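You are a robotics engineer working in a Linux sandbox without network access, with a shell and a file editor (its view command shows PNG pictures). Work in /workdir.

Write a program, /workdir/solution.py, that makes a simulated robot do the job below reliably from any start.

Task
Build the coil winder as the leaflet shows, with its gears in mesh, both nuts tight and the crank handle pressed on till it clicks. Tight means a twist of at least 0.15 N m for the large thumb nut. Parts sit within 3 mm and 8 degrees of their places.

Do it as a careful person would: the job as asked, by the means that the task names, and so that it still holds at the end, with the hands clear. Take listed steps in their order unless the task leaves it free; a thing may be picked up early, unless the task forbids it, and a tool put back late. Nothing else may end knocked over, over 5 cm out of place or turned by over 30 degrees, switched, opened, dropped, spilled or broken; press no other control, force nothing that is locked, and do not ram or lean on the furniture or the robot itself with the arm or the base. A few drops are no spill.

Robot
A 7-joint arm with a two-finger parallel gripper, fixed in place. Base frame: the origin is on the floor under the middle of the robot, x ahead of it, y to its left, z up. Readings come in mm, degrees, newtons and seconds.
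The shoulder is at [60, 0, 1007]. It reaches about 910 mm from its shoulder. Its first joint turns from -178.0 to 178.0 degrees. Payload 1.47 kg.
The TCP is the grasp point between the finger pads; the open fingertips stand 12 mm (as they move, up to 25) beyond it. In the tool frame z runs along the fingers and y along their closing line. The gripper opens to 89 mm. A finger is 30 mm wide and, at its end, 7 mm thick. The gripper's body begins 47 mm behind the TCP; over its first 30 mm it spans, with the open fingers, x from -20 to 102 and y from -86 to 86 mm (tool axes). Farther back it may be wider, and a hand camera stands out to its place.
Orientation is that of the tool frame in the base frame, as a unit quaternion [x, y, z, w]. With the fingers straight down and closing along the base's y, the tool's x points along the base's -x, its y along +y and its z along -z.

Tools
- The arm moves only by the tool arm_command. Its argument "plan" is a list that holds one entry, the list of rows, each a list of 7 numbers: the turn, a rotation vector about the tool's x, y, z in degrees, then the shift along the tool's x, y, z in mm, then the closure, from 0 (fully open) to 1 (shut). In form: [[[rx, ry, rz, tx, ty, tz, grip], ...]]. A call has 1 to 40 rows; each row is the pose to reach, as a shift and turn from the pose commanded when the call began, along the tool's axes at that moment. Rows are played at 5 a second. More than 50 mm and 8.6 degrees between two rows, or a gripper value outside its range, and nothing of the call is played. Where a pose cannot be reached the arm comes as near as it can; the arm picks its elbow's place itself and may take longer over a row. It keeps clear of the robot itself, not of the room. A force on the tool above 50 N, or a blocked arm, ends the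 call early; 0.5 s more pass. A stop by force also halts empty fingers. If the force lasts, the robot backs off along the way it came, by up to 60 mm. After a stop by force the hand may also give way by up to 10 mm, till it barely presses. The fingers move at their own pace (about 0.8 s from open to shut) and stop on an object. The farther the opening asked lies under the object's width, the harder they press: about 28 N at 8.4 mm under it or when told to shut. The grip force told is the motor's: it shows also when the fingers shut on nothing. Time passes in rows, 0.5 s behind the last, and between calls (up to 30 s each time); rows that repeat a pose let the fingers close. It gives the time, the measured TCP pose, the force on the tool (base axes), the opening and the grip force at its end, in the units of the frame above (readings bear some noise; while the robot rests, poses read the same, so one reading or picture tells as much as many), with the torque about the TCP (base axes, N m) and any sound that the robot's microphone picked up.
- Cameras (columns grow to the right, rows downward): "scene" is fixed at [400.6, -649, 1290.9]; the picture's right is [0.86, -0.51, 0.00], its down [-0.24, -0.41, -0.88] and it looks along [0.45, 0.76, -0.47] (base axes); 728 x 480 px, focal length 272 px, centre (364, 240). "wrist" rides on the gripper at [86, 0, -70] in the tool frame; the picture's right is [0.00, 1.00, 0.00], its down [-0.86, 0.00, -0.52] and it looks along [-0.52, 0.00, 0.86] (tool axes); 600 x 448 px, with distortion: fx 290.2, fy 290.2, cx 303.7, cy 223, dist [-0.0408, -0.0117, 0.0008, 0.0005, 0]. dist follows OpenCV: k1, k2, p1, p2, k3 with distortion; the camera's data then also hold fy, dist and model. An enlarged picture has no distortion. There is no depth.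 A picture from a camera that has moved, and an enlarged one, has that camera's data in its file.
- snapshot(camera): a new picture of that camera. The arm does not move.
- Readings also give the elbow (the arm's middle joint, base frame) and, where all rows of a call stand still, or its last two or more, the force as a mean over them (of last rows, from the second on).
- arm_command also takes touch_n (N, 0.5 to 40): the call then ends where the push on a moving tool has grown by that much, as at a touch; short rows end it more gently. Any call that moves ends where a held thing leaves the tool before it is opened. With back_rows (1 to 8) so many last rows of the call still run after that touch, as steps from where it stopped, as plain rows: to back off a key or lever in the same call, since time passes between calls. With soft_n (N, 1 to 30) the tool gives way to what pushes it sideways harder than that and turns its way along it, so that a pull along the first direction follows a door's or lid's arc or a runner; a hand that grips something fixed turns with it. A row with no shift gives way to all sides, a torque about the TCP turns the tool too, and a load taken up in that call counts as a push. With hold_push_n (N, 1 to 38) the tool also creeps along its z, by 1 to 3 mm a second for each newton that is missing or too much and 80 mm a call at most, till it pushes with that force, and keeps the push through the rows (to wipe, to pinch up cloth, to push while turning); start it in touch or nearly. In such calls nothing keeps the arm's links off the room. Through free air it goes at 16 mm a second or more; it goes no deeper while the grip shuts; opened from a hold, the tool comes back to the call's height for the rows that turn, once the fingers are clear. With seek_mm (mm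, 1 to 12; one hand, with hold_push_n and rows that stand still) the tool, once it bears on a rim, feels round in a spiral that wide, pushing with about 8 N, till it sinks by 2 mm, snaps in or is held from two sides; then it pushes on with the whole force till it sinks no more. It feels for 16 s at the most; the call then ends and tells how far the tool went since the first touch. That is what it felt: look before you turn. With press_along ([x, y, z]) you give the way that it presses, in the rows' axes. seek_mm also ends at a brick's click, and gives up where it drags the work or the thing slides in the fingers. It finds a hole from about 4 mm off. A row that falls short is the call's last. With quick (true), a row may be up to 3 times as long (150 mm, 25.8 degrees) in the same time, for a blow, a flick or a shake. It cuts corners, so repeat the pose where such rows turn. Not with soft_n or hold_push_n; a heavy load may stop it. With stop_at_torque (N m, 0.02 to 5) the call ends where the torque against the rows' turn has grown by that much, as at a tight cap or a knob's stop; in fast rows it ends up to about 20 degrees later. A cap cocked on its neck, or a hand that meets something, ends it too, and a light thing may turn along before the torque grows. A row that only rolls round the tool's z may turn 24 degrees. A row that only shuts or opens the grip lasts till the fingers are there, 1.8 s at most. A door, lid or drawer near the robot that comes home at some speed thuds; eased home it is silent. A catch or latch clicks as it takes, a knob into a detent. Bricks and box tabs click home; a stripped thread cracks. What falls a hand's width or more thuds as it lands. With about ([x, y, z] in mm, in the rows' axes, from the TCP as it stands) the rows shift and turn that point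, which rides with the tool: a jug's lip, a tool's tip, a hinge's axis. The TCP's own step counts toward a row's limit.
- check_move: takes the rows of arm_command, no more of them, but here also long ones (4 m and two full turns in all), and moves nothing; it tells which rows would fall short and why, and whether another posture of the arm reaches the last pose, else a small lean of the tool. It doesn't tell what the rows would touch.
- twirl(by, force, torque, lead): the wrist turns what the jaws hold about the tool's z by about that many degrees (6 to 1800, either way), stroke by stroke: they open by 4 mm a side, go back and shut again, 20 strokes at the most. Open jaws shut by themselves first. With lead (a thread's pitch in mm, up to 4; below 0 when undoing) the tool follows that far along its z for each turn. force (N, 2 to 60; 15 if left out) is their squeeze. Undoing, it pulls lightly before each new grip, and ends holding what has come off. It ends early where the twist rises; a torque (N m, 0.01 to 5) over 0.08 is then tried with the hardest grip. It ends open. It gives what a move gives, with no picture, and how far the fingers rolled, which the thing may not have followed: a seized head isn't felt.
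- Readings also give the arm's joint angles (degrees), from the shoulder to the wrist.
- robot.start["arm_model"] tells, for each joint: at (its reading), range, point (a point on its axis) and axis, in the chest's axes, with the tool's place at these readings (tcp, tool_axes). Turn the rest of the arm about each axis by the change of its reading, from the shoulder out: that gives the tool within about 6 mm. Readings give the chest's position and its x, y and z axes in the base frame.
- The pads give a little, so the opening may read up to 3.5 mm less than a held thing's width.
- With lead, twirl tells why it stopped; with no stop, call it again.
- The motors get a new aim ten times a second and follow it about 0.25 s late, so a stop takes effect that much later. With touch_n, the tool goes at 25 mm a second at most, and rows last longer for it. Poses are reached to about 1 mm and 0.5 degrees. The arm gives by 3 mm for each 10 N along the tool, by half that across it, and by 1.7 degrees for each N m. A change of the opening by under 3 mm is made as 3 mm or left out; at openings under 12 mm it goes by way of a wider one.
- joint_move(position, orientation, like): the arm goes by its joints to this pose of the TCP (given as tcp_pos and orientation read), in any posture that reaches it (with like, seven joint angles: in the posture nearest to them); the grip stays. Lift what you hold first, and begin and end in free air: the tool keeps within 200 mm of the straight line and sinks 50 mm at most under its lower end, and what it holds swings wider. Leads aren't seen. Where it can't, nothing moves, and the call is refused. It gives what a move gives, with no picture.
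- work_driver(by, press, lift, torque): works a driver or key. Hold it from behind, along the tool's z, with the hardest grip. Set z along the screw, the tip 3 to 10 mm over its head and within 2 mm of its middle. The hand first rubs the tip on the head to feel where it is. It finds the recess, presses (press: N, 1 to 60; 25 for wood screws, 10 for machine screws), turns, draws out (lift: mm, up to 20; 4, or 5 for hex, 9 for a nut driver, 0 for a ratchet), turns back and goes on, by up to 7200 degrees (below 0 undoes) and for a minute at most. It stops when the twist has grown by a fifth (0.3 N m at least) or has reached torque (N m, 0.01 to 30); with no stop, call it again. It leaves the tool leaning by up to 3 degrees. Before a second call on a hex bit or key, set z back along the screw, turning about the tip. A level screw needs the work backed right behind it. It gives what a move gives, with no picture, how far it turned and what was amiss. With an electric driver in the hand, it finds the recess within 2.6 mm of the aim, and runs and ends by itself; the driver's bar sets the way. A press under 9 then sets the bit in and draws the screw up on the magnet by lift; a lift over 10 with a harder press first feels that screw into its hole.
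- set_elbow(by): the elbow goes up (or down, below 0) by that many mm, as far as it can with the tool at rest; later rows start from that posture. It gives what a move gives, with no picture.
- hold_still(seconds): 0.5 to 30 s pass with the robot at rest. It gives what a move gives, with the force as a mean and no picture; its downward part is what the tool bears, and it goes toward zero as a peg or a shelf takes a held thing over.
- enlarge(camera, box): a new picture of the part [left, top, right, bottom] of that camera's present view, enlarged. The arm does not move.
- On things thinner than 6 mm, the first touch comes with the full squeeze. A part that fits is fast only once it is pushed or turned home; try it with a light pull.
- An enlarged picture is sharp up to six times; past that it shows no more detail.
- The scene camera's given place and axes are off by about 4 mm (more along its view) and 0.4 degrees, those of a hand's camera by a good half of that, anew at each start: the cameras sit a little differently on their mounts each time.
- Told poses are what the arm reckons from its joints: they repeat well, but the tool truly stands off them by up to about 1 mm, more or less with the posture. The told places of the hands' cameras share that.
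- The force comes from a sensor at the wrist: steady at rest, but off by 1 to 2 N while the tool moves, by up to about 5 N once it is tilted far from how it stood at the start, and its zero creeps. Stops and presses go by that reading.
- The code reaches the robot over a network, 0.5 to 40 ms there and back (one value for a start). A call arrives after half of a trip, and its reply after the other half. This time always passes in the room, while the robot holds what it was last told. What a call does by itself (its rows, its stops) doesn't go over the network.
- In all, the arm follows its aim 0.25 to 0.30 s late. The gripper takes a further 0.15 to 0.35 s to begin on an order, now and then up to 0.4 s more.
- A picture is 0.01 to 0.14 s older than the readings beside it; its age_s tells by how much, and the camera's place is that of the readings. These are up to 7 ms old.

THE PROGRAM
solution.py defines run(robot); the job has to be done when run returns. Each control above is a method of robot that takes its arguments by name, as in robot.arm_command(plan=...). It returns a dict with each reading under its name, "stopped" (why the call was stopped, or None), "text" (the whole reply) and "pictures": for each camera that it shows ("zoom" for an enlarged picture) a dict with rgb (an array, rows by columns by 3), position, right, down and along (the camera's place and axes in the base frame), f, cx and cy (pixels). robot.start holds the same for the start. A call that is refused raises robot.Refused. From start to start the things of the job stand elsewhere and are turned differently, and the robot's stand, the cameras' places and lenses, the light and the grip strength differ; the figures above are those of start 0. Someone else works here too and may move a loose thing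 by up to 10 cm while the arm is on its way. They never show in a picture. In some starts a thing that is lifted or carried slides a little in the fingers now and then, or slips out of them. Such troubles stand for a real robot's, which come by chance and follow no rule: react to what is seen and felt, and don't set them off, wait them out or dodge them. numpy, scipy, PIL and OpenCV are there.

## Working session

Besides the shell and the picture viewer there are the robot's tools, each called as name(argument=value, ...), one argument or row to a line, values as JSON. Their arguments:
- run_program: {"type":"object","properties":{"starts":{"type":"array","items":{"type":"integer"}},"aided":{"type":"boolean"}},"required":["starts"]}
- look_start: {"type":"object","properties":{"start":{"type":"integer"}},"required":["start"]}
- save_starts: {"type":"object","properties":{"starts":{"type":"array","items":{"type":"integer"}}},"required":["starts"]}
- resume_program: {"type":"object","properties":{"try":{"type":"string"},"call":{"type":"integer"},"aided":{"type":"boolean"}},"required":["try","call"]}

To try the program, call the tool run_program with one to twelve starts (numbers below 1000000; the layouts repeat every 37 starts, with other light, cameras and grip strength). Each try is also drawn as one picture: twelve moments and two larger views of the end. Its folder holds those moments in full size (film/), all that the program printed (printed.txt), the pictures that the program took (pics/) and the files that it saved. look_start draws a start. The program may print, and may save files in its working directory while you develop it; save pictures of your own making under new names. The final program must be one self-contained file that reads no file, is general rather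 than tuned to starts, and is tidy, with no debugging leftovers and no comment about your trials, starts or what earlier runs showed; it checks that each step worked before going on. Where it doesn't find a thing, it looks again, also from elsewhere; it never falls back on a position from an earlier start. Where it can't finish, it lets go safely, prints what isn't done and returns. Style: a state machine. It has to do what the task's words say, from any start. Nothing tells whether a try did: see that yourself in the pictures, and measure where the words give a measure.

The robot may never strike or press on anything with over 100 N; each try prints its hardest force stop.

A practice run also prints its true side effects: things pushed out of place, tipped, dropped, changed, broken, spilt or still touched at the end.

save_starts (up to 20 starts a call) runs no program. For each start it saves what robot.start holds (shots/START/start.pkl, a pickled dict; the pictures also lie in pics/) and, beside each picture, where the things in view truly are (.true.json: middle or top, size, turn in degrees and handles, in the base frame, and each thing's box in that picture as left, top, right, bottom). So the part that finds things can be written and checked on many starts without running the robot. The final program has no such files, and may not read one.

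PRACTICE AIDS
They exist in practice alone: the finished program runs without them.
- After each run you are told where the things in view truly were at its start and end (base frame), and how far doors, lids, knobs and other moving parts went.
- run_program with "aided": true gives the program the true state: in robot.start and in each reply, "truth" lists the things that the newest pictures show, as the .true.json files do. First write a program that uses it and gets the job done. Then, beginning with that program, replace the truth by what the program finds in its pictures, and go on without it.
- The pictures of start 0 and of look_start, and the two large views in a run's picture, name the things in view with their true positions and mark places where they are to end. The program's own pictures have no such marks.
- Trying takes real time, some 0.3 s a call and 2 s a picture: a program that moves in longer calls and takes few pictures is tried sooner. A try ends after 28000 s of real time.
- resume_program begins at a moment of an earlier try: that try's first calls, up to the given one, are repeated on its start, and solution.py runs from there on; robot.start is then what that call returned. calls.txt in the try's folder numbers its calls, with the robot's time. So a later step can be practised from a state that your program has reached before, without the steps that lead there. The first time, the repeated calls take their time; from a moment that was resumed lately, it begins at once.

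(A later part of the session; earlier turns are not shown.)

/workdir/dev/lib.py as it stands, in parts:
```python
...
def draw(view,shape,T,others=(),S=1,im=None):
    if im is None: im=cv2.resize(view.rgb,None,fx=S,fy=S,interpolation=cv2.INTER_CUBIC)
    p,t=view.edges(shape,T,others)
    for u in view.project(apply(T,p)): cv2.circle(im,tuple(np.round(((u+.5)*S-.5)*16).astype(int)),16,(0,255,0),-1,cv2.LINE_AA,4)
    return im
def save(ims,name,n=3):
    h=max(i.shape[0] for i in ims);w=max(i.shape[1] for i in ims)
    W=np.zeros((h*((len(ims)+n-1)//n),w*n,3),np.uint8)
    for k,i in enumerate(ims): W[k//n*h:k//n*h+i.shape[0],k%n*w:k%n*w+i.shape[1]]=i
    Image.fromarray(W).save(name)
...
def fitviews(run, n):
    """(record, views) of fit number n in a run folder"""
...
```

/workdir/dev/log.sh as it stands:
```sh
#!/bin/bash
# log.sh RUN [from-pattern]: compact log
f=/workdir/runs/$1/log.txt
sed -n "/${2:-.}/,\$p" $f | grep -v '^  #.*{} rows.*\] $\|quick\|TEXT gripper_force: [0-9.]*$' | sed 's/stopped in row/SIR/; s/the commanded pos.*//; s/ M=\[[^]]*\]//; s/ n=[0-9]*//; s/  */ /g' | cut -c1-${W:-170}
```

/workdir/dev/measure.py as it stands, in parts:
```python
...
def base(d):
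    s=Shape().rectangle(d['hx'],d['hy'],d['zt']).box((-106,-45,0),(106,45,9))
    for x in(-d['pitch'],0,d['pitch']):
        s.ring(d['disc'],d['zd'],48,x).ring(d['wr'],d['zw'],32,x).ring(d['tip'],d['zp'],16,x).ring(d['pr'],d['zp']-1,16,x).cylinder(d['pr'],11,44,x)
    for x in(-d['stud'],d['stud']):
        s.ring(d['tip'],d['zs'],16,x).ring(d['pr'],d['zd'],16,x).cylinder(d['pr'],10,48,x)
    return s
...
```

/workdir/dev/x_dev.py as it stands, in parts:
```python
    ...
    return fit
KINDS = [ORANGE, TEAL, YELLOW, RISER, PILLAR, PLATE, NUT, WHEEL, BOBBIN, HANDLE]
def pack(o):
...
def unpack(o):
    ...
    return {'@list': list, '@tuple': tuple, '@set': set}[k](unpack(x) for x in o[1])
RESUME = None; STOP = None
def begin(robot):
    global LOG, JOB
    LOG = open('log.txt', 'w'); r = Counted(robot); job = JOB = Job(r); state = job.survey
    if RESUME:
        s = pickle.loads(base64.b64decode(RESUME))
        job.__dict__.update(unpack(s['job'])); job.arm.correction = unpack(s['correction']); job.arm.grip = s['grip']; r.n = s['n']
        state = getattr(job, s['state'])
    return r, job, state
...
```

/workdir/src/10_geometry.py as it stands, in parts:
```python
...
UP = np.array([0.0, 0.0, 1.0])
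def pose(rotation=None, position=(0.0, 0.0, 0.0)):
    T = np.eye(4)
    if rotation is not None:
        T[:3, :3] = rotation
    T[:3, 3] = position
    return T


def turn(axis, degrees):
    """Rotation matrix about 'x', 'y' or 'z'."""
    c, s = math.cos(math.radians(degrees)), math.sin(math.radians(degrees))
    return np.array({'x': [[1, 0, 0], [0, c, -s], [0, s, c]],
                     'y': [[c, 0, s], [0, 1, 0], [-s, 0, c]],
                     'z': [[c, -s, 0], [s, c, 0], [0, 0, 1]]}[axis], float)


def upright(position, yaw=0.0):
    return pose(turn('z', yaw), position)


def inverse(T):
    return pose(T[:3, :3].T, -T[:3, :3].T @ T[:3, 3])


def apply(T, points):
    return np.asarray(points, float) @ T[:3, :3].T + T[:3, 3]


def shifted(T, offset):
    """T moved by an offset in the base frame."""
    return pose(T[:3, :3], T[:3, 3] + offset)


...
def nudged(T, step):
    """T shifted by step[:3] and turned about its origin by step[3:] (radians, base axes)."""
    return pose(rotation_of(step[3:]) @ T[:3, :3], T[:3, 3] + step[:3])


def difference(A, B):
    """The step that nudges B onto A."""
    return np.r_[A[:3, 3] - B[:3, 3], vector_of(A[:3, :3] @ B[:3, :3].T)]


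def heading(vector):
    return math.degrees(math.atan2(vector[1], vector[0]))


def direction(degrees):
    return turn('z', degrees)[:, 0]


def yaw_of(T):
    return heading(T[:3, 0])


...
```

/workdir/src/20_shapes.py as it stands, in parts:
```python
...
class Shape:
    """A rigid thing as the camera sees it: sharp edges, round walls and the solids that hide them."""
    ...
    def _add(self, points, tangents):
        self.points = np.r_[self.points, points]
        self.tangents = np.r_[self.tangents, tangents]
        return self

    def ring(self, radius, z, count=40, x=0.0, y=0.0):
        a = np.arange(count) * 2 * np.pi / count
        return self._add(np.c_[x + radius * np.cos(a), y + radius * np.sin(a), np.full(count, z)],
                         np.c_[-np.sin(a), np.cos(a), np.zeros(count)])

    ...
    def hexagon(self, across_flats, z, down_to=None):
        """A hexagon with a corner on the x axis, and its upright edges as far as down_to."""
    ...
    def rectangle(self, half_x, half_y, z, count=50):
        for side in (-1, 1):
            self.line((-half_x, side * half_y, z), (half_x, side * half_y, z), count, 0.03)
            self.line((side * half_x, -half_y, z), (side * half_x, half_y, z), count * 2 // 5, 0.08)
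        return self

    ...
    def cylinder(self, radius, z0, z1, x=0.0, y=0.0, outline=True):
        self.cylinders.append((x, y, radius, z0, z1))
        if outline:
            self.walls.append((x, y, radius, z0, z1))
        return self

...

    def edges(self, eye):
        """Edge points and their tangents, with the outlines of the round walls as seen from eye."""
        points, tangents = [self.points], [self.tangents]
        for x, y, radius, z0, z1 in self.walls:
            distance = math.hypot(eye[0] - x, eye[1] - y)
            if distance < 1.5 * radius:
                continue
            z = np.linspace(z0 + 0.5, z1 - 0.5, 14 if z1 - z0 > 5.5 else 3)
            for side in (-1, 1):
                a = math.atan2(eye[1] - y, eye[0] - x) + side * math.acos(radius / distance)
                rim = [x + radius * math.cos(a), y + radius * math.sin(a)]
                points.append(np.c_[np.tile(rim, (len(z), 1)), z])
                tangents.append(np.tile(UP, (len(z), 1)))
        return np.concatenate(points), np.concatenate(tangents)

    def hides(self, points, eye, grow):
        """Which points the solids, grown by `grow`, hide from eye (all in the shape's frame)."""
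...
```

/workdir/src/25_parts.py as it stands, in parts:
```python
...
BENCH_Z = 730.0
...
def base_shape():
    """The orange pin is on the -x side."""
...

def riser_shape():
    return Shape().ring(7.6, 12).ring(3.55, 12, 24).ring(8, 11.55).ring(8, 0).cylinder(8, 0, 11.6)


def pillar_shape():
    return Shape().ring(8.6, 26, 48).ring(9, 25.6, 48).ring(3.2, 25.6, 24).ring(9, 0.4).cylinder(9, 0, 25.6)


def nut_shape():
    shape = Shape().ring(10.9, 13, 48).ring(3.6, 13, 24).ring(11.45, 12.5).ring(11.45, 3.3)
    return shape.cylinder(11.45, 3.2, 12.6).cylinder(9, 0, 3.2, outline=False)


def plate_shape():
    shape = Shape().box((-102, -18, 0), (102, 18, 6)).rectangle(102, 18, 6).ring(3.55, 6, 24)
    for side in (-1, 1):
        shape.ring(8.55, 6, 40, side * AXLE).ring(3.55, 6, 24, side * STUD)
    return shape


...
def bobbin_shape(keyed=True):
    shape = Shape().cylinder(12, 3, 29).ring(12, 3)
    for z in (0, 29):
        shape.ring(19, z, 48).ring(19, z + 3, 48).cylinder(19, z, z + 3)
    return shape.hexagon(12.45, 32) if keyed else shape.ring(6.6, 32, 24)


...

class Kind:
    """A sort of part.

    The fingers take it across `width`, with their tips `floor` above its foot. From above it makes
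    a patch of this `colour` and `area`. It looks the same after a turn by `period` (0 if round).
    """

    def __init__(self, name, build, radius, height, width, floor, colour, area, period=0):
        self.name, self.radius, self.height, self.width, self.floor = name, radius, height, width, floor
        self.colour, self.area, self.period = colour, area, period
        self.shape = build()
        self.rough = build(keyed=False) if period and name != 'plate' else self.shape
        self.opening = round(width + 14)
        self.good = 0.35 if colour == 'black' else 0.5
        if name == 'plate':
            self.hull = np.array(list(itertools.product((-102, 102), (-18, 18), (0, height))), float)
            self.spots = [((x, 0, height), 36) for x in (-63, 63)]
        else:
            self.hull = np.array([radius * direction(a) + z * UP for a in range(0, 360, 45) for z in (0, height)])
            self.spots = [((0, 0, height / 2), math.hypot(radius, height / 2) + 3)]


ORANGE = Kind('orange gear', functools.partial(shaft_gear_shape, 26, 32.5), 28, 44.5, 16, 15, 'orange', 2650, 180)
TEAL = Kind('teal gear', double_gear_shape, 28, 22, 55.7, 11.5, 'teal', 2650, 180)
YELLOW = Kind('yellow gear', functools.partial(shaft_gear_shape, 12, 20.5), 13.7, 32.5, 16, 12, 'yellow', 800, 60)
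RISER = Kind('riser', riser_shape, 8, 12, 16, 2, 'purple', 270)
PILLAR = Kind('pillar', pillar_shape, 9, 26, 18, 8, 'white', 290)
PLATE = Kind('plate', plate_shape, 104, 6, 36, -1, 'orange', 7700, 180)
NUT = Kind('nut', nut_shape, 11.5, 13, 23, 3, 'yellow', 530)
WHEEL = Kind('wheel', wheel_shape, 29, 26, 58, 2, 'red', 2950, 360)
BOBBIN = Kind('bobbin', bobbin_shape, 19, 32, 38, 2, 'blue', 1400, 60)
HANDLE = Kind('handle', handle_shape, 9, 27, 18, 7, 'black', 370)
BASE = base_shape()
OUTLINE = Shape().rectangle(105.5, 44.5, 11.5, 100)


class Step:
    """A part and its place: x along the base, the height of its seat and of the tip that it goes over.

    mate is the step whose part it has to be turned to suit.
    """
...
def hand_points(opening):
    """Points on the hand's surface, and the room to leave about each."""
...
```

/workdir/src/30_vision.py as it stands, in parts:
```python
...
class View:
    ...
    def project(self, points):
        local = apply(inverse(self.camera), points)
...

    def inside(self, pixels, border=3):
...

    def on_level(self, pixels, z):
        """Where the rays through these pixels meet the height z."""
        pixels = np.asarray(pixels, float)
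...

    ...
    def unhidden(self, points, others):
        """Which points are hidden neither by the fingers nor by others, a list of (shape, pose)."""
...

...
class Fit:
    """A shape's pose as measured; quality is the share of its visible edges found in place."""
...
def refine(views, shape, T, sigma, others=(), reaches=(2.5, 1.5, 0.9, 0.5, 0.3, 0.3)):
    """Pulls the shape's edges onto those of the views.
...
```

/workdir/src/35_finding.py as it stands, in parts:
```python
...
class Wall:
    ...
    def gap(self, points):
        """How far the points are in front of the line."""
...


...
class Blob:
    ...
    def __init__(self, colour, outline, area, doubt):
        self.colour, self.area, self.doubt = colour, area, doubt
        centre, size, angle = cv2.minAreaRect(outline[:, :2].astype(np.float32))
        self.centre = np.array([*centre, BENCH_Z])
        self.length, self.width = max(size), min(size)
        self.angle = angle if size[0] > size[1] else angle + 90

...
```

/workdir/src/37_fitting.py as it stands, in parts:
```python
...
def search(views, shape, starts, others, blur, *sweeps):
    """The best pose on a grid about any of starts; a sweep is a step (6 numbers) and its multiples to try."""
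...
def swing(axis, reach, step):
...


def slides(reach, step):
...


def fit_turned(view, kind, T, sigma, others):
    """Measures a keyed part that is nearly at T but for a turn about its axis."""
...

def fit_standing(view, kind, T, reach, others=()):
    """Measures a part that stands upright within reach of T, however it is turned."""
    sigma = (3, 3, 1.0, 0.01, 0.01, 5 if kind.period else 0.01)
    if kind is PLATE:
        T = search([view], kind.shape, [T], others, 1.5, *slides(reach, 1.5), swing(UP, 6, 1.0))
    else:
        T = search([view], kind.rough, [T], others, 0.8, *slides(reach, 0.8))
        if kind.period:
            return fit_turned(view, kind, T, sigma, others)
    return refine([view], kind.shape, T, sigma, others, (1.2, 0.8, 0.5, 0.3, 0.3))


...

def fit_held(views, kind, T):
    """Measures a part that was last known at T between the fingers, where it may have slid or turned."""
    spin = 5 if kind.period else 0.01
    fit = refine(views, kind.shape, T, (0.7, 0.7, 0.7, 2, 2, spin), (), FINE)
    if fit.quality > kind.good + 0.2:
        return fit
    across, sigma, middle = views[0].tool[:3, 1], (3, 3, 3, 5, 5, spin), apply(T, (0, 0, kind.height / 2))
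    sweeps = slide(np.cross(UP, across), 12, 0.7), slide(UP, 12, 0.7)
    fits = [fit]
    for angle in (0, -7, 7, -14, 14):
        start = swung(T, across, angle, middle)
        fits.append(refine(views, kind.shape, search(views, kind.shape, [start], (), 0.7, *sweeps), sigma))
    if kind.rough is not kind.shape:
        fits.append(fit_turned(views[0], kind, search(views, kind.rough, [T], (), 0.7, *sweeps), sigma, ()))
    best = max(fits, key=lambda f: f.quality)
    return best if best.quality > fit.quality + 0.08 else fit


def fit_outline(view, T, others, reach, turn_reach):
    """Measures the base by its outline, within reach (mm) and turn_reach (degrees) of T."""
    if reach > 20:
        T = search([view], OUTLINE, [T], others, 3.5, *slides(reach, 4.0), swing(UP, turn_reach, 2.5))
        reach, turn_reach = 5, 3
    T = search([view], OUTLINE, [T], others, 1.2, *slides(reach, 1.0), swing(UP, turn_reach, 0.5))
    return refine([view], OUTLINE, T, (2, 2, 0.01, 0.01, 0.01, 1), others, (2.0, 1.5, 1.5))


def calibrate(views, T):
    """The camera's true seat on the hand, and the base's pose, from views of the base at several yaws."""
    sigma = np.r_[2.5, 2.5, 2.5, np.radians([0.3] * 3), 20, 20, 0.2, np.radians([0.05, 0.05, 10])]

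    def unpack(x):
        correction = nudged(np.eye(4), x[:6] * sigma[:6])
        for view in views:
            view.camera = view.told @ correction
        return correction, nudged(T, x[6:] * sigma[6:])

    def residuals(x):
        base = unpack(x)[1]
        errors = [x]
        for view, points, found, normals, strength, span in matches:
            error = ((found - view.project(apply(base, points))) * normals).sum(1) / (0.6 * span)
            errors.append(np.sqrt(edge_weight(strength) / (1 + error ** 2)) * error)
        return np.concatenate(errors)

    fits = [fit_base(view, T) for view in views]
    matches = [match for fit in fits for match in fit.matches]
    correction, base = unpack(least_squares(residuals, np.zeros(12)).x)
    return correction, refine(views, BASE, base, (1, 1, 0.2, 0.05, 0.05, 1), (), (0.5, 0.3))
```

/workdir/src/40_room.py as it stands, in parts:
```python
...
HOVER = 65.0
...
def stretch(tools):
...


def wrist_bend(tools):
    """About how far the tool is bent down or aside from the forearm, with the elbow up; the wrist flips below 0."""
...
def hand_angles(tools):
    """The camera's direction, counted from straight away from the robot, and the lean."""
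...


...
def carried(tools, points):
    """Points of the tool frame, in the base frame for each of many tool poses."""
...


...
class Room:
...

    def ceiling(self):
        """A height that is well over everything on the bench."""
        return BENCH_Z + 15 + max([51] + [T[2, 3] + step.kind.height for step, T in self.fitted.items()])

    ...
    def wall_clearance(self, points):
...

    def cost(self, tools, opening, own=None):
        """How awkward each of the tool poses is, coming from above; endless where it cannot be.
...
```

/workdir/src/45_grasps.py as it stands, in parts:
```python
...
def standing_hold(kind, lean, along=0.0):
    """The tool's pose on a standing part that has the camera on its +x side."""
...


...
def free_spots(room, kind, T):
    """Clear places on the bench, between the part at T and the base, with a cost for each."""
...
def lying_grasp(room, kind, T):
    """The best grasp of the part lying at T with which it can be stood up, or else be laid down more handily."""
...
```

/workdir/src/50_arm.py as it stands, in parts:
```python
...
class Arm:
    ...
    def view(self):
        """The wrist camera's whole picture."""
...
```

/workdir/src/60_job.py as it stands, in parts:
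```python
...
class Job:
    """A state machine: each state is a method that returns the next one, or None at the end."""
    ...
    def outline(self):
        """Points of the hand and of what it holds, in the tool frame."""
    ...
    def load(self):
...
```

```bash
cd /workdir && cat >> dev/lib.py <<'E'

_x = open('/workdir/dev/x_dev.py').read()
exec(_x[_x.index('KINDS = ['):_x.index('RESUME = None')])
def loadstate(run, call=None, state=None):
    """the job's attributes at a call (or at the last entry into a state)"""
    S = pickle.load(open(f'/workdir/runs/{run}/states.pkl', 'rb'))
    if call is None: call = max(k for k, v in S.items() if state in (None, v['state']))
    job = Job.__new__(Job); job.__dict__.update(unpack(S[call]['job'])); job.correction = unpack(S[call]['correction']); return job
def say(*a): pass
E
cat > /tmp/p.py <<'E'
exec(open('/workdir/dev/lib.py').read())
def why(room, tool, opening):
    tools=np.array([tool]); tw,le=hand_angles(tools); local,pad=hand_points(opening); pts=carried(tools,local)
    tw2=np.minimum(room.wall_clearance(pts), room.wall_clearance(pts+HOVER*UP))
    return f'str {stretch(tools)[0]:.0f} raised {stretch(pose(None,HOVER*UP)@tools)[0]:.0f} twist {tw[0]:.0f} lean {le[0]:.0f} bend {wrist_bend(tools)[0]:.0f} wall {(tw2-pad).min():.0f} floor {(pts[...,2]-pad-BENCH_Z).min():.1f} cost {room.cost(tools,opening)[0]:.1f}'
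if __name__=='__main__':
  for run in ('024_start9','024_start17'):
    j=loadstate(run,state='recover'); T=j.part; print(run, T[:3,3], yaw_of(T), 'wall', heading(j.room.wall.normal), j.room.wall.gap(T[:3,3]))
    for yaw in (0,180):
        for lean in (0,):
            hold=standing_hold(PLATE,lean); print('pick',why(j.room,T@upright((0,0,0),yaw)@hold,PLATE.opening))
            print('place',why(j.room,j.room.base@upright((0,0,38),yaw)@hold,PLATE.opening-5))
  j=loadstate('024_start0',state='set_down'); print(j.held, j.grasp.cost, j.grasp.rests[0][:3,3]); print(inverse(j.grasp.tool)@j.part)
  for r in j.grasp.rests[::3]: print(why(j.room,r@inverse(j.held),27))
E
python3 /tmp/p.py; W=200 dev/log.sh 024_start0 '== call.*locate the handle' | grep -v 'fit_lying\|fit_stand' | head -24
```

```text
024_start9 [724.19 161.63 741.52] 127.87140509881586 wall 45.0 45.62731483114328
pick str 608 raised 612 twist 114 lean -0 bend 59 wall -10 floor 10.5 cost inf
place str 477 raised 485 twist -85 lean 0 bend 43 wall 30 floor 36.6 cost 0.9
pick str 608 raised 612 twist -66 lean 0 bend 59 wall -10 floor 10.5 cost inf
place str 477 raised 485 twist 95 lean 0 bend 43 wall 30 floor 36.6 cost 1.0
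024_start17 [673.12 -42.45 741.72] 97.94523255085693 wall 0.0 50.88029141397635
pick str 539 raised 543 twist 102 lean -0 bend 47 wall -5 floor 10.7 cost inf
place str 447 raised 456 twist -2 lean 0 bend 40 wall 85 floor 36.8 cost 0.6
pick str 539 raised 543 twist -78 lean 0 bend 47 wall -5 floor 10.7 cost inf
place str 447 raised 456 twist 178 lean 0 bend 40 wall 125 floor 36.8 cost inf
[[  0.05   0.     1.   -16.68]
 [ -0.04  -1.     0.    -0.04]
 [  1.    -0.04  -0.05  19.28]
 [  0.     0.     0.     1.  ]] 14.315199115967067 [518.84 183.82 737.64]
[[  0.05  -0.     1.   -16.2 ]
 [ -0.03  -1.     0.     0.  ]
 [  1.    -0.03  -0.05  18.75]
 [  0.     0.     0.     1.  ]]
str 423 raised 427 twist -90 lean -0 bend 34 wall 76 floor 1.7 cost 0.3
str 414 raised 418 twist 90 lean -0 bend 31 wall 103 floor 1.7 cost inf
== call 417 t=716.2 locate the handle on the wheel
== call 420 t=720.9 pick the handle on the wheel
 #422 {'touch_n': 6} rows=14 t=729.3 p=[496.2, 170.2, 756.1] F=[0.0, -0.3, -0.2] w=32.5 q=[37, 22, -15, 129, 11, 30, -64] 
 fit109 pick q=0.90 d=[-0.2 -0.12 -0.85 0.49 -0.1 -0.18] at=[492.34 154.22 737.55] yaw=77.0 tilt=86.7
 fit110 fit_held q=0.79 d=[-0.16 -0.1 -0.07 0.4 1.92 -0. ] at=[491.91 154.1 803.15] yaw=107.6 tilt=86.7
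== call 427 t=733.8 set_down the handle on the wheel
 fit111 fit_held q=0.73 d=[-0.01 0.03 -0.03 0.8 -0.66 -0. ] at=[512.64 175.29 803.44] yaw=-19.4 tilt=87.1
 #431 {'touch_n': 6} rows=13 t=745.5 p=[526.4, 166.0, 759.8] F=[-0.2, -0.3, -0.2] w=17.9 q=[47, 29, -28, 120, 19, 39, 46] 
 #432 {'touch_n': 2} rows=8 t=747.8 p=[526.7, 165.8, 756.0] F=[0.0, -0.2, 0.0] w=17.9 q=[47, 29, -27, 120, 19, 39, 46] SIR 8: the force on the tool changed by as much as was asked; 
 TEXT [None] gripper_force: 27.7
 TRUTH black crank handle [528.0, 172.0, 738.0] yaw 54.0 tilt 88
== call 435 t=751.5 locate the handle on the wheel
== call 438 t=755.2 pick the handle on the wheel
 #440 {'touch_n': 6} rows=13 t=762.6 p=[529.0, 170.3, 756.1] F=[0.0, -0.3, -0.2] w=32.5 q=[46, 28, -26, 121, 21, 35, 44] 
 fit115 pick q=0.79 d=[ 0.13 0.12 -0.15 -0.39 -0.49 0.06] at=[516.86 180.57 737.65] yaw=3.1 tilt=87.5
 fit116 fit_held q=0.77 d=[-0.34 0.21 -0.29 0.83 -0.53 -0. ] at=[516.87 179.98 802.79] yaw=14.5 tilt=87.6
== call 444 t=766.1 set_down the handle on the wheel
 fit117 fit_held q=0.74 d=[-0.06 0.04 -0.07 0.62 -0.51 -0. ] at=[512.44 180.81 803.15] yaw=20.9 tilt=88.1
 #448 {'touch_n': 6} rows=13 t=772.9 p=[525.4, 171.0, 759.0] F=[0.0, -0.4, -0.1] w=17.1 q=[47, 28, -27, 120, 20, 38, 46] 
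 #449 {'touch_n': 2} rows=8 t=774.9 p=[525.5, 170.8, 756.4] F=[0.0, -0.4, 0.1] w=17.1 q=[47, 29, -27, 120, 20, 38, 46] SIR 8: the force on the tool changed by as much as was asked; 
 TEXT [None] gripper_force: 27.7
== call 452 t=778.2 locate the handle on the wheel
== call 455 t=781.9 pick the handle on the wheel
 #457 {'touch_n': 6} rows=14 t=789.5 p=[525.0, 169.7, 756.2] F=[-0.1, -0.3, -0.2] w=31.9 q=[46, 28, -26, 122, 21, 34, 46] 
```

```bash
cd /workdir && ls runs/024_start17/pics | tail -8; ls runs/024_start9/pics | tail -4; python3 - <<'E'
from PIL import Image
a=Image.open('/workdir/shots/17/pics/000_scene.png').convert('RGB').crop((200,130,520,370)).resize((800,600),Image.LANCZOS)
import glob
b=Image.open(sorted(glob.glob('/workdir/runs/024_start17/pics/*wrist.png'))[-1]).convert('RGB').resize((800,600))
W=Image.new('RGB',(1600,600));W.paste(a,(0,0));W.paste(b,(800,0));W.save('/tmp/m.png')
E
python3 -c "
import json
for t in json.load(open('/workdir/shots/17/pics/000_scene.true.json'))['things']:
    if 'leaf' in t['name'] or 'rest' in t['name'] or 'stand' in t['name'] and 'off' not in t['name']: print(t)"
```

```text
294_wrist.json
294_wrist.png
297_wrist.json
297_wrist.png
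301_wrist.json
301_wrist.png
303_wrist.json
303_wrist.png
229_wrist.json
229_wrist.png
231_wrist.json
231_wrist.png
```

View /tmp/m.png

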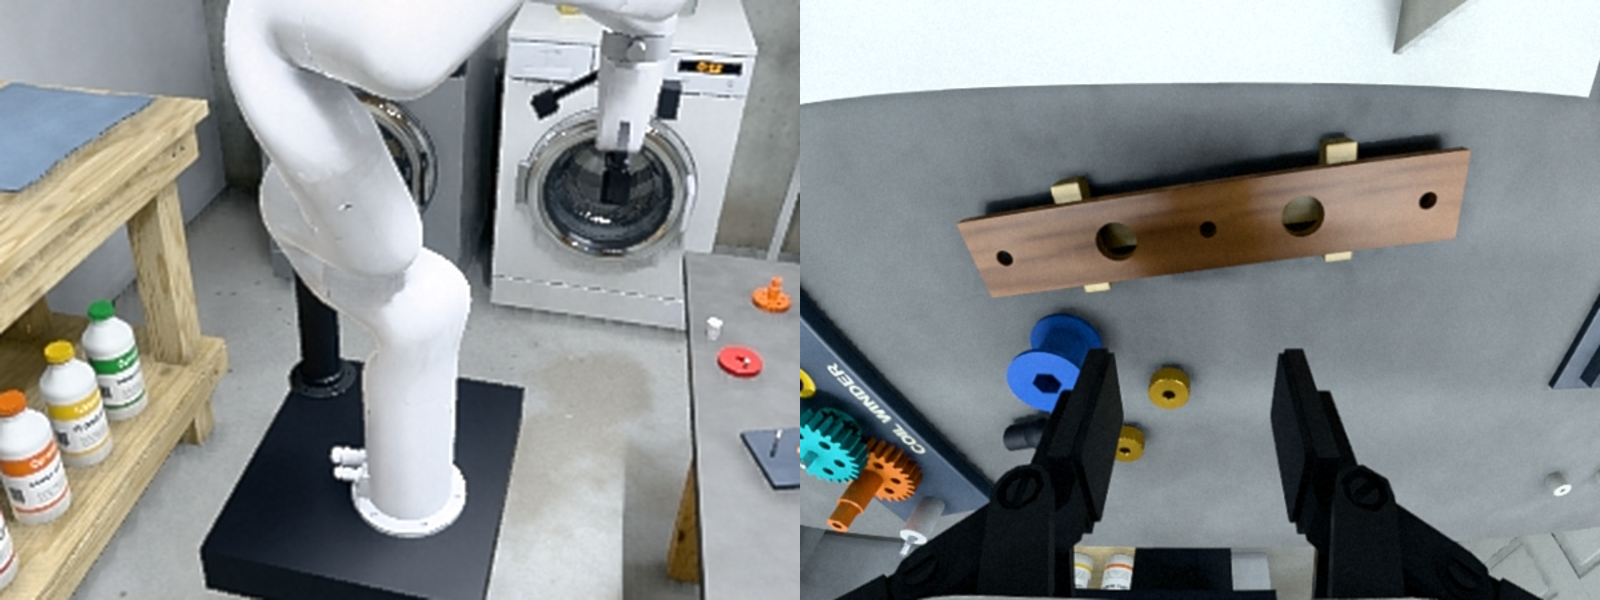

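```bash
cd /workdir && cat > /tmp/p2.py <<'E'
exec(open('/tmp/p.py').read().split("if __name__")[0])
S = pickle.load(open(f'/workdir/runs/024_start0/states.pkl', 'rb'))
_br=best_rest
def best_rest(room,kind,T,options):
    spots=free_spots(room,kind,T); middle=apply(T,(0,0,kind.height/2))
    print('spots',[(s[:2].round().tolist(),round(c,1)) for s,c in spots[:4]])
    for cost,tool,ra in options:
        if ra is standing_rests:
            print('pick',why(room,tool,kind.opening),round(cost,1))
            rs=ra(spots[0][0]); tools=rs@inverse(T)@tool; c=room.cost(tools,kind.opening,middle)
            print('    rest',why(room,tools[np.argmin(c) if np.isfinite(c.min()) else 9],kind.opening))
    return _br(room,kind,T,options)
for call in (420,438):
    j=loadstate('024_start0',call); print(call,j.part[:3,3],heading(j.part[:3,2])); lying_grasp(j.room,HANDLE,j.part)
E
python3 /tmp/p2.py
```

```text
420 [492.55 154.34 738.4 ] 77.658163682304
spots [([523.0, 167.0], np.float64(0.2)), ([523.0, 147.0], np.float64(0.2)), ([503.0, 167.0], np.float64(0.2)), ([524.0, 187.0], np.float64(0.2))]
pick str 490 raised 493 twist 55 lean -32 bend 69 wall 88 floor 1.5 cost inf inf
    rest str 333 raised 319 twist 52 lean 55 bend 14 wall 122 floor 2.9 cost 9.3
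pick str 468 raised 472 twist 55 lean -25 bend 61 wall 103 floor 1.5 cost inf inf
    rest str 338 raised 319 twist 52 lean 62 bend 15 wall 120 floor 2.8 cost 9.6
pick str 571 raised 566 twist -125 lean 58 bend 97 wall 82 floor 1.5 cost inf inf
    rest str 367 raised 366 twist -118 lean -29 bend 25 wall 110 floor 3.4 cost 5.7
pick str 590 raised 583 twist -125 lean 65 bend 104 wall 97 floor 1.5 cost inf inf
    rest str 374 raised 375 twist -118 lean -22 bend 26 wall 109 floor 3.5 cost 5.2
438 [516.73 180.44 737.8 ] -38.34350433164897
spots [([524.0, 192.0], np.float64(0.1)), ([524.0, 172.0], np.float64(0.1)), ([544.0, 192.0], np.float64(0.1)), ([544.0, 172.0], np.float64(0.1))]
pick str 517 raised 519 twist -57 lean -32 bend 71 wall -39 floor 1.5 cost inf inf
    rest str 358 raised 345 twist 57 lean 56 bend 22 wall 110 floor 2.8 cost 8.6
pick str 495 raised 499 twist -57 lean -25 bend 63 wall -16 floor 1.5 cost inf inf
    rest str 364 raised 347 twist 57 lean 63 bend 24 wall 109 floor 2.7 cost 9.3
pick str 594 raised 589 twist 123 lean 58 bend 99 wall -92 floor 1.5 cost inf inf
    rest str 364 raised 363 twist -123 lean -30 bend 22 wall 112 floor 3.1 cost 5.9
pick str 613 raised 606 twist 123 lean 65 bend 107 wall -91 floor 1.5 cost inf inf
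    rest str 373 raised 374 twist -123 lean -23 bend 23 wall 110 floor 3.2 cost 5.3
```

```bash
cd /workdir && cat > dev/drops.sh <<'E'
#!/bin/bash
# drops.sh RUNGLOB : what slipped out, and where it came to rest
for f in /workdir/runs/$1/log.txt; do awk -v n=$(basename $(dirname $f)) '/^== call/{s=$5" "$6" "$7" "$8} /^  #.*left the tool/{match($0,/p=\[[^]]*\]/); p=substr($0,RSTART,RLENGTH); printf "%s %s %s\n", n, s, p; k=12} /TRUTH/&&k>0{print "      " $0} {k--}' $f; done
E
chmod +x dev/drops.sh; dev/drops.sh '02[2-4]_*'; grep -h -A3 'no longer there' runs/024_start1[368]/log.txt | head -3; for r in 13 16 18; do grep -B9 'no longer there' runs/024_start$r/log.txt | grep 'TRUTH\|== call\|fit0' | cut -c1-150; done
```

```text
023_start3 pick the pillar at p=[594.3, 374.1, 830.3]
023_start5 set_down the handle on p=[657.0, 45.9, 858.0]
        TRUTH black crank handle [758.0, -3.0, 743.0] yaw 20.0 tilt 0
024_start13 pick the top plate p=[663.4, -42.3, 830.4]
024_start16 aim the wheel on p=[553.0, 79.0, 826.4]
024_start19 aim the yellow gear p=[604.0, 173.6, 840.3]
SETBACK the riser is no longer there
== call 52 t=96.7 recover the riser on the yellow pin
  #53  {} rows=2 t=97.7 p=[675.7, 447.7, 759.7] F=[-0.1, 0.2, -0.8] M=[-0.02, -0.05, 0.0] w=29.6 q=[29, 72, 22, 45, -36, 57, -128] 
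 fit013 fit_standing q=0.95 n=153 d=[ 0.58 -0.27 -0.35 -0.   -0.   -0.  ] at=[680.04 447.92 729.65] yaw=-0.0 tilt=0.0
== call 47 t=89.7 pick the riser on the yellow pin
  TRUTH purple riser [677.0, 504.0, 736.0] yaw -63.0 tilt 0
 fit014 pick q=0.01 n=153 d=[-0.07  0.02 -0.13 -0.   -0.    0.  ] at=[679.97 447.95 729.52] yaw=0.0 tilt=0.0
 fit013 fit_standing q=0.96 n=153 d=[-0.4  -0.23 -0.42  0.    0.   -0.  ] at=[440.85 217.76 729.58] yaw=0.0 tilt=0.0
== call 49 t=89.9 pick the riser on the yellow pin
  TRUTH purple riser [478.0, 267.0, 736.0] yaw 150.0 tilt 0
 fit014 pick q=0.03 n=153 d=[-0.51  0.19  0.39 -0.   -0.   -0.  ] at=[440.34 217.95 729.97] yaw=0.0 tilt=0.0
== call 199 t=310.8 locate the pillar at the yellow end
 fit060 fit_standing q=0.82 n=169 d=[-0.33 -0.19  0.34  0.    0.   -0.  ] at=[350.87 458.61 730.34] yaw=0.0 tilt=0.0
== call 202 t=319.3 pick the pillar at the yellow end
  TRUTH white pillar [324.0, 540.0, 743.0] yaw -142.0 tilt 0
 fit061 pick q=0.08 n=168 d=[-0.04  0.04 -0.12 -0.   -0.    0.  ] at=[350.83 458.65 730.22] yaw=0.0 tilt=0.0
```

```bash
cd /workdir
python3 - <<'P'
def sub(f, a, b, n=1):
    s=open(f).read(); assert s.count(a)>=1, (f,a); s=s.replace(a,b,n); open(f,'w').write(s)
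def cut(f, a, b, new):
    s=open(f).read(); i=s.index(a); j=s.index(b,i) if b else len(s); open(f,'w').write(s[:i]+new+s[j:])
f='src/20_shapes.py'
sub(f,'''    def edges(self, eye):''','''    def include(self, other, offset):
        """Adds another shape, shifted by offset."""
        def moved(x, y, radius, z0, z1):
            return x + offset[0], y + offset[1], radius, z0 + offset[2], z1 + offset[2]

        self.walls += [moved(*wall) for wall in other.walls]
        self.cylinders += [moved(*cylinder) for cylinder in other.cylinders]
        self.boxes += [(low + offset, high + offset) for low, high in other.boxes]
        return self._add(other.points + offset, other.tangents)

    def edges(self, eye):''')
f='src/25_parts.py'
sub(f,'''OUTLINE = Shape().rectangle(105.5, 44.5, 11.5, 100)\n''','')
cut(f,'def riser_shape','def plate_shape','''def riser_shape():
    shape = Shape().cylinder(8, 0.4, 11.6).cylinder(7.6, 0, 12, outline=False).ring(8, 11.55).ring(8, 0.2)
    return shape.ring(7.6, 12).ring(3.55, 12, 24).ring(3.55, 0, 24)


def pillar_shape():
    shape = Shape().cylinder(9, 0.4, 25.6).cylinder(8.6, 0, 26, outline=False).ring(9, 25.6, 48).ring(9, 0.4)
    return shape.ring(8.6, 26, 48).ring(3.2, 26, 24).ring(3.2, 0, 24)


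def nut_shape():
    shape = Shape().ring(10.9, 13, 48).ring(3.6, 13, 24).ring(11.45, 12.5).ring(11.45, 3.3).ring(3.6, 0, 24).ring(9, 0)
    return shape.cylinder(11.45, 3.2, 12.6).cylinder(9, 0, 13, outline=False)


''')
sub(f,'''    return shape.hexagon(12.45, 32) if keyed else shape.ring(6.6, 32, 24)''','''    return shape.hexagon(12.45, 32) if keyed else shape.ring(6.6, 32, 24).ring(6.6, 0, 24)''')
cut(f,'class Kind:','BASE = base_shape()','''class Kind:
    """A sort of part.

    The fingers take it across `width`, with their tips `floor` above its foot. From above it makes
    a patch of this `colour` and `area`. It looks the same after a turn by `period` (0 if round).
    Fallen over, it comes to rest at one of `tilts`; with `two_ended` it may go on either way up.
    """

    def __init__(self, name, build, radius, height, width, floor, colour, area, period=0, tilts=(), two_ended=False):
        self.name, self.radius, self.height, self.width, self.floor = name, radius, height, width, floor
        self.colour, self.area, self.period, self.tilts, self.two_ended = colour, area, period, tilts, two_ended
        self.shape = build()
        self.rough = build(keyed=False) if period and name != 'plate' else self.shape
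        self.plain = two_ended or not period
        self.good = 0.35 if colour == 'black' else 0.5
        if name == 'plate':
            self.hull = np.array(list(itertools.product((-102, 102), (-18, 18), (0, height))), float)
            self.spots = [((x, 0, height), 36) for x in (-63, 63)]
        else:
            self.hull = np.array([r * direction(a) + z * UP for _, _, r, *ends in self.rough.cylinders
                                  for z in ends for a in range(0, 360, 45)])
            self.spots = [((0, 0, height / 2), math.hypot(radius, height / 2) + 3)]

    def middle(self, T):
        return apply(T, (0, 0, self.height / 2))

    def resting(self, place, yaw, tilt):
        """The pose in which it rests with its middle over place and its top fallen by tilt towards yaw."""
        R = turn('z', yaw) @ turn('y', tilt)
        x, y, _ = R[:, 2] * self.height / 2
        return pose(R, place - np.array([x, y, (self.hull @ R[2]).min()]))

    def reversed(self, T):
        """The pose T with the ends swapped."""
        return T @ pose(turn('x', 180), (0, 0, self.height))


ORANGE = Kind('orange gear', functools.partial(shaft_gear_shape, 26, 32.5), 28, 44.5, 16, 15, 'orange', 2650, 180,
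              tilts=(122, 90))
TEAL = Kind('teal gear', double_gear_shape, 28, 22, 55.7, 11.5, 'teal', 2650, 180, tilts=(180, 90, 40))
YELLOW = Kind('yellow gear', functools.partial(shaft_gear_shape, 12, 20.5), 13.7, 32.5, 16, 12, 'yellow', 800, 60,
              tilts=(108,))
RISER = Kind('riser', riser_shape, 8, 12, 16, 2, 'purple', 270, tilts=(90,), two_ended=True)
PILLAR = Kind('pillar', pillar_shape, 9, 26, 18, 8, 'white', 290, tilts=(90,), two_ended=True)
PLATE = Kind('plate', plate_shape, 104, 6, 36, -1, 'orange', 7700, 180, two_ended=True)
NUT = Kind('nut', nut_shape, 11.5, 13, 23, 3, 'yellow', 530, tilts=(180, 90))
WHEEL = Kind('wheel', wheel_shape, 29, 26, 58, 2, 'red', 2950, 360, tilts=(164, 90))
BOBBIN = Kind('bobbin', bobbin_shape, 19, 32, 38, 2, 'blue', 1400, 60, tilts=(90,), two_ended=True)
HANDLE = Kind('handle', handle_shape, 9, 27, 18, 7, 'black', 370, tilts=(180, 88))
''')
f='src/37_fitting.py'
cut(f,'def fit_standing','def fit_held','''def fit_standing(view, kind, T, reach, others, depth=1.0):
    """Measures a part that stands upright within reach of T, however it is turned; depth is the doubt in its height."""
    sigma = (3, 3, depth, 0.01, 0.01, 5 if kind.period else 0.01)
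    T = search([view], kind.rough, [T], others, 0.8, *slides(reach, 0.8))
    if kind.period:
        return fit_turned(view, kind, T, sigma, others)
    return refine([view], kind.shape, T, sigma, others, (1.2, 0.8, 0.5, 0.3, 0.3))


def fit_plate(view, blob, others):
    """Measures the plate, on its rest, on the bench or aslant between the two."""
    starts = [upright(blob.centre + z * UP, blob.angle) @ pose(turn('y', slant))
              for z, slant in ((12, 0), (0, 0), (8, 4.5), (8, -4.5))]
    sweeps = *slides(20, 1.5), swing(UP, 6, 1.0)
    fits = [refine([view], PLATE.shape, search([view], PLATE.shape, [T], others, 1.5, *sweeps), (3, 3, 3, 1, 1, 5),
                   others) for T in starts]
    return max(fits, key=lambda fit: fit.quality)


def fit_fallen(view, kind, place, tilt, others):
    """Measures by its edges a plain part that rests at this tilt near place."""
    starts = [kind.resting(place, yaw, tilt) for yaw in (range(0, 360, 12) if tilt < 180 else [0])]
    T = search([view], kind.rough, starts, others, 0.8, *slides(10, 1.0))
    sigma = (3, 3, 0.7, 3, 3, 8) if tilt < 180 else (3, 3, 1, 0.01, 0.01, 0.01)
    fits = [refine([view], kind.rough, end, sigma, others, (2.0, 1.5, 1.0, 0.6, 0.4, 0.3, 0.3))
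            for end in ([T, kind.reversed(T)] if tilt < 180 and not kind.two_ended else [T])]
    return max(fits, key=lambda fit: fit.quality)


def fit_silhouette(view, kind, blob, place, tilt, others):
    """Measures by its patch a part that rests at this tilt near place; the quality grows with their overlap."""
    side = np.arange(-1.0, 1.0, 0.04) * (blob.length / 2 + 20)
    ground = np.stack(np.meshgrid(side, side, [0.0]), -1).reshape(-1, 3) + blob.outline.mean(0)
    pixels = view.project(ground)
    free = view.inside(pixels) & view.unhidden(ground, others)
    ground, pixels = view.on_level(pixels[free], place[2] - 1), pixels[free]
    contour = view.project(blob.outline).astype(np.float32)
    patch = np.array([cv2.pointPolygonTest(contour, tuple(pixel), False) >= 0 for pixel in pixels.tolist()])

    def fitted(yaw):
        T = kind.resting(place, yaw, tilt)
        for _ in range(4):
            back = inverse(T)
            covered = kind.rough.hides(apply(back, ground), apply(back, view.eye), -0.5)
            if not covered.any():
                break
            T = shifted(T, 0.8 * (ground[patch].mean(0) - ground[covered].mean(0)))
        return Fit(T, 2.5 * (patch & covered).sum() / (patch | covered).sum() - 1.5)

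    return max(map(fitted, range(0, 360, 6) if tilt < 180 else [0]), key=lambda fit: fit.quality)


''')
cut(f,'def fit_outline','def calibrate','''def fit_assembly(view, shape, T, others, reach, turn_reach):
    """Measures the base with all that is on it, within reach (mm) and turn_reach (degrees) of T."""
    if reach > 20:
        T = search([view], shape, [T], others, 3.5, *slides(reach, 4.0), swing(UP, turn_reach, 2.5))
        reach, turn_reach = 5, 3
    T = search([view], shape, [T], others, 1.0, *slides(reach, 1.0), swing(UP, turn_reach, 0.5))
    return refine([view], shape, T, (2, 2, 0.01, 0.01, 0.01, 1), others, (2.0, 1.5, 1.5))


''')
sub('src/35_finding.py','self.colour, self.area, self.doubt = colour, area, doubt','self.colour, self.outline, self.area, self.doubt = colour, outline, area, doubt')
sub('src/40_room.py','''    def ceiling(self):''','''    def assembly(self):
        """The base and what is fitted to it as one shape, without what depends on how the parts are turned."""
        shape = Shape().include(BASE, np.zeros(3)).rectangle(105.5, 44.5, 12, 100)
        for step, T in self.fitted.items():
            shape.include(step.kind.rough, T[:3, 3])
        return shape

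    def ceiling(self):''')
P
cat > /tmp/a.py <<'E'
exec(open('/workdir/dev/lib.py').read())
import time
for run in ('024_start12','024_start13','024_start16','024_start0','024_start14','024_start17'):
    F=pickle.load(open(f'/workdir/runs/{run}/fits.pkl','rb')); S=pickle.load(open(f'/workdir/runs/{run}/states.pkl','rb'))
    call=None; out=[]
    for l in open(f'/workdir/runs/{run}/log.txt'):
        if l.startswith('== call'): call=int(l.split()[2])
        if ' fit_outline ' in l:
            n=int(l.split()[0][3:]); rec,vs=fitviews(run,n); j=loadstate(run,call); v=vs[0]
            load=[] if j.held is None else [(j.step.kind.shape,v.tool@j.held)]
            T0=j.room.base; t=time.time()
            fit=fit_assembly(v,j.room.assembly(),nudged(T0,np.r_[3,-4,0,0,0,0.02]),load,8,3)
            ref=F[n+1]['T'] if F.get(n+1,{}).get('who')=='measure_pins' else T0
            d=difference(fit.T,ref); out.append(f'{rec["step"]}:q{fit.quality:.2f} {np.hypot(*d[:2]):.1f}mm {d[5]*57.3:.1f}')
    print(run,' | '.join(out[:16]), round(time.time()-t,2))
E
python3 /tmp/a.py
```

```text
024_start12 0:q0.99 0.3mm 0.2 | 1:q0.94 0.3mm -0.3 | 2:q0.93 0.1mm 0.4 | 3:q0.93 0.1mm 0.2 | 4:q0.90 1.2mm 0.1 | 5:q0.86 0.1mm -0.1 | 6:q0.85 0.2mm -0.0 | 7:q0.87 0.5mm -0.1 | 7:q0.81 1.9mm -0.3 | 7:q0.90 0.4mm 0.2 | 8:q0.92 0.4mm 0.5 | 9:q0.93 1.6mm 0.9 | 10:q0.89 0.2mm 0.2 | 11:q0.96 0.4mm 0.2 0.16
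024_start13 0:q0.94 0.5mm 0.6 | 1:q0.93 0.3mm 0.4 | 2:q0.91 0.0mm 0.5 | 3:q0.89 0.3mm 0.4 | 4:q0.81 0.9mm -0.7 | 5:q0.80 0.9mm 0.5 | 6:q0.84 0.1mm -0.1 | 7:q0.91 0.4mm 0.1 | 8:q0.78 0.3mm -0.2 | 9:q0.85 0.3mm 0.1 | 10:q0.77 0.4mm 0.7 | 10:q0.84 0.2mm 0.7 | 10:q0.70 5.6mm 0.1 | 10:q0.79 6.0mm 0.1 | 10:q0.83 1.6mm 0.0 | 10:q0.83 1.1mm 0.1 0.18
024_start16 0:q0.97 0.2mm 0.4 | 1:q0.92 0.1mm 0.3 | 2:q0.92 0.1mm 0.4 | 3:q0.85 0.4mm -0.2 | 4:q0.93 0.6mm 0.3 | 5:q0.94 0.2mm -0.0 | 6:q0.89 0.1mm 0.1 | 7:q0.82 0.7mm 0.4 | 8:q0.93 0.2mm 0.1 | 9:q0.85 1.2mm -0.3 | 10:q0.92 0.4mm -0.2 | 11:q0.85 0.2mm -0.1 | 11:q0.78 1.0mm -0.2 | 11:q0.85 1.6mm 0.0 0.17
024_start0 0:q0.93 0.1mm 0.1 | 1:q0.91 0.0mm 0.0 | 2:q0.88 0.1mm 0.0 | 3:q0.87 0.1mm 0.0 | 4:q0.94 0.7mm 0.5 | 5:q0.90 0.0mm 0.1 | 6:q0.86 0.1mm 0.1 | 7:q0.88 0.1mm -0.0 | 8:q0.83 0.4mm -0.3 | 9:q0.81 0.2mm -0.4 | 9:q0.78 1.1mm -0.2 | 9:q0.80 2.1mm -0.1 | 10:q0.95 0.4mm -0.2 0.18
024_start14 0:q0.91 0.3mm 0.4 | 1:q0.92 0.0mm -0.0 | 2:q0.90 0.2mm 0.4 | 3:q0.87 0.1mm -0.0 | 4:q0.81 0.8mm 0.5 | 5:q0.52 4.7mm 0.3 | 6:q0.86 0.1mm 0.1 0.14
024_start17 0:q0.98 0.5mm 0.6 | 1:q0.95 0.1mm 0.0 | 2:q0.94 0.0mm 0.1 | 3:q0.88 0.1mm 0.1 | 3:q0.92 0.1mm 0.1 | 3:q0.92 0.1mm 0.1 | 3:q0.89 0.3mm -0.4 | 4:q0.93 0.1mm -0.1 | 5:q0.77 0.3mm -0.1 0.13
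```

```bash
cd /workdir && cat > /tmp/a2.py <<'E'
exec(open('/workdir/dev/lib.py').read())
ims=[]
for run,st in (('024_start14',5),('024_start17',0),('024_start13',4)):
    F=pickle.load(open(f'/workdir/runs/{run}/fits.pkl','rb'))
    for l in open(f'/workdir/runs/{run}/log.txt'):
        if l.startswith('== call'): call=int(l.split()[2])
        if ' fit_outline ' in l:
            n=int(l.split()[0][3:])
            if F[n]['step']!=st: continue
            rec,vs=fitviews(run,n); j=loadstate(run,call); v=vs[0]
            load=[] if j.held is None else [(j.step.kind.shape,v.tool@j.held)]
            T0=j.room.base; A=j.room.assembly()
            fit=fit_assembly(v,A,nudged(T0,np.r_[3,-4,0,0,0,0.02]),load,8,3)
            f2=refine([v],A,F[n+1]['T'],(2,2,.01,.01,.01,1),load,(2,1.5,1.5))
            print(run,yaw_of(T0),yaw_of(F[n+1]['T']),yaw_of(fit.T),yaw_of(f2.T),f2.quality, difference(f2.T,F[n+1]['T'])[:2])
            ims.append(draw(v,A,fit.T,load)); break
save(ims,'/tmp/m.png',3)
E
python3 /tmp/a2.py
```

```text
024_start14 -96.32353939292825 -96.51022922383345 -96.24743588862675 -96.45937668790124 0.8546255506607929 [-0.02  0.16]
024_start17 19.26374127670131 18.706488235345933 19.269999412924584 19.262896031885713 0.9795918367346939 [-0.05  0.47]
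024_start13 99.9265855473409 99.96286463431223 99.30829785123612 100.45453625149676 0.8571428571428571 [-0.73 -0.27]
```

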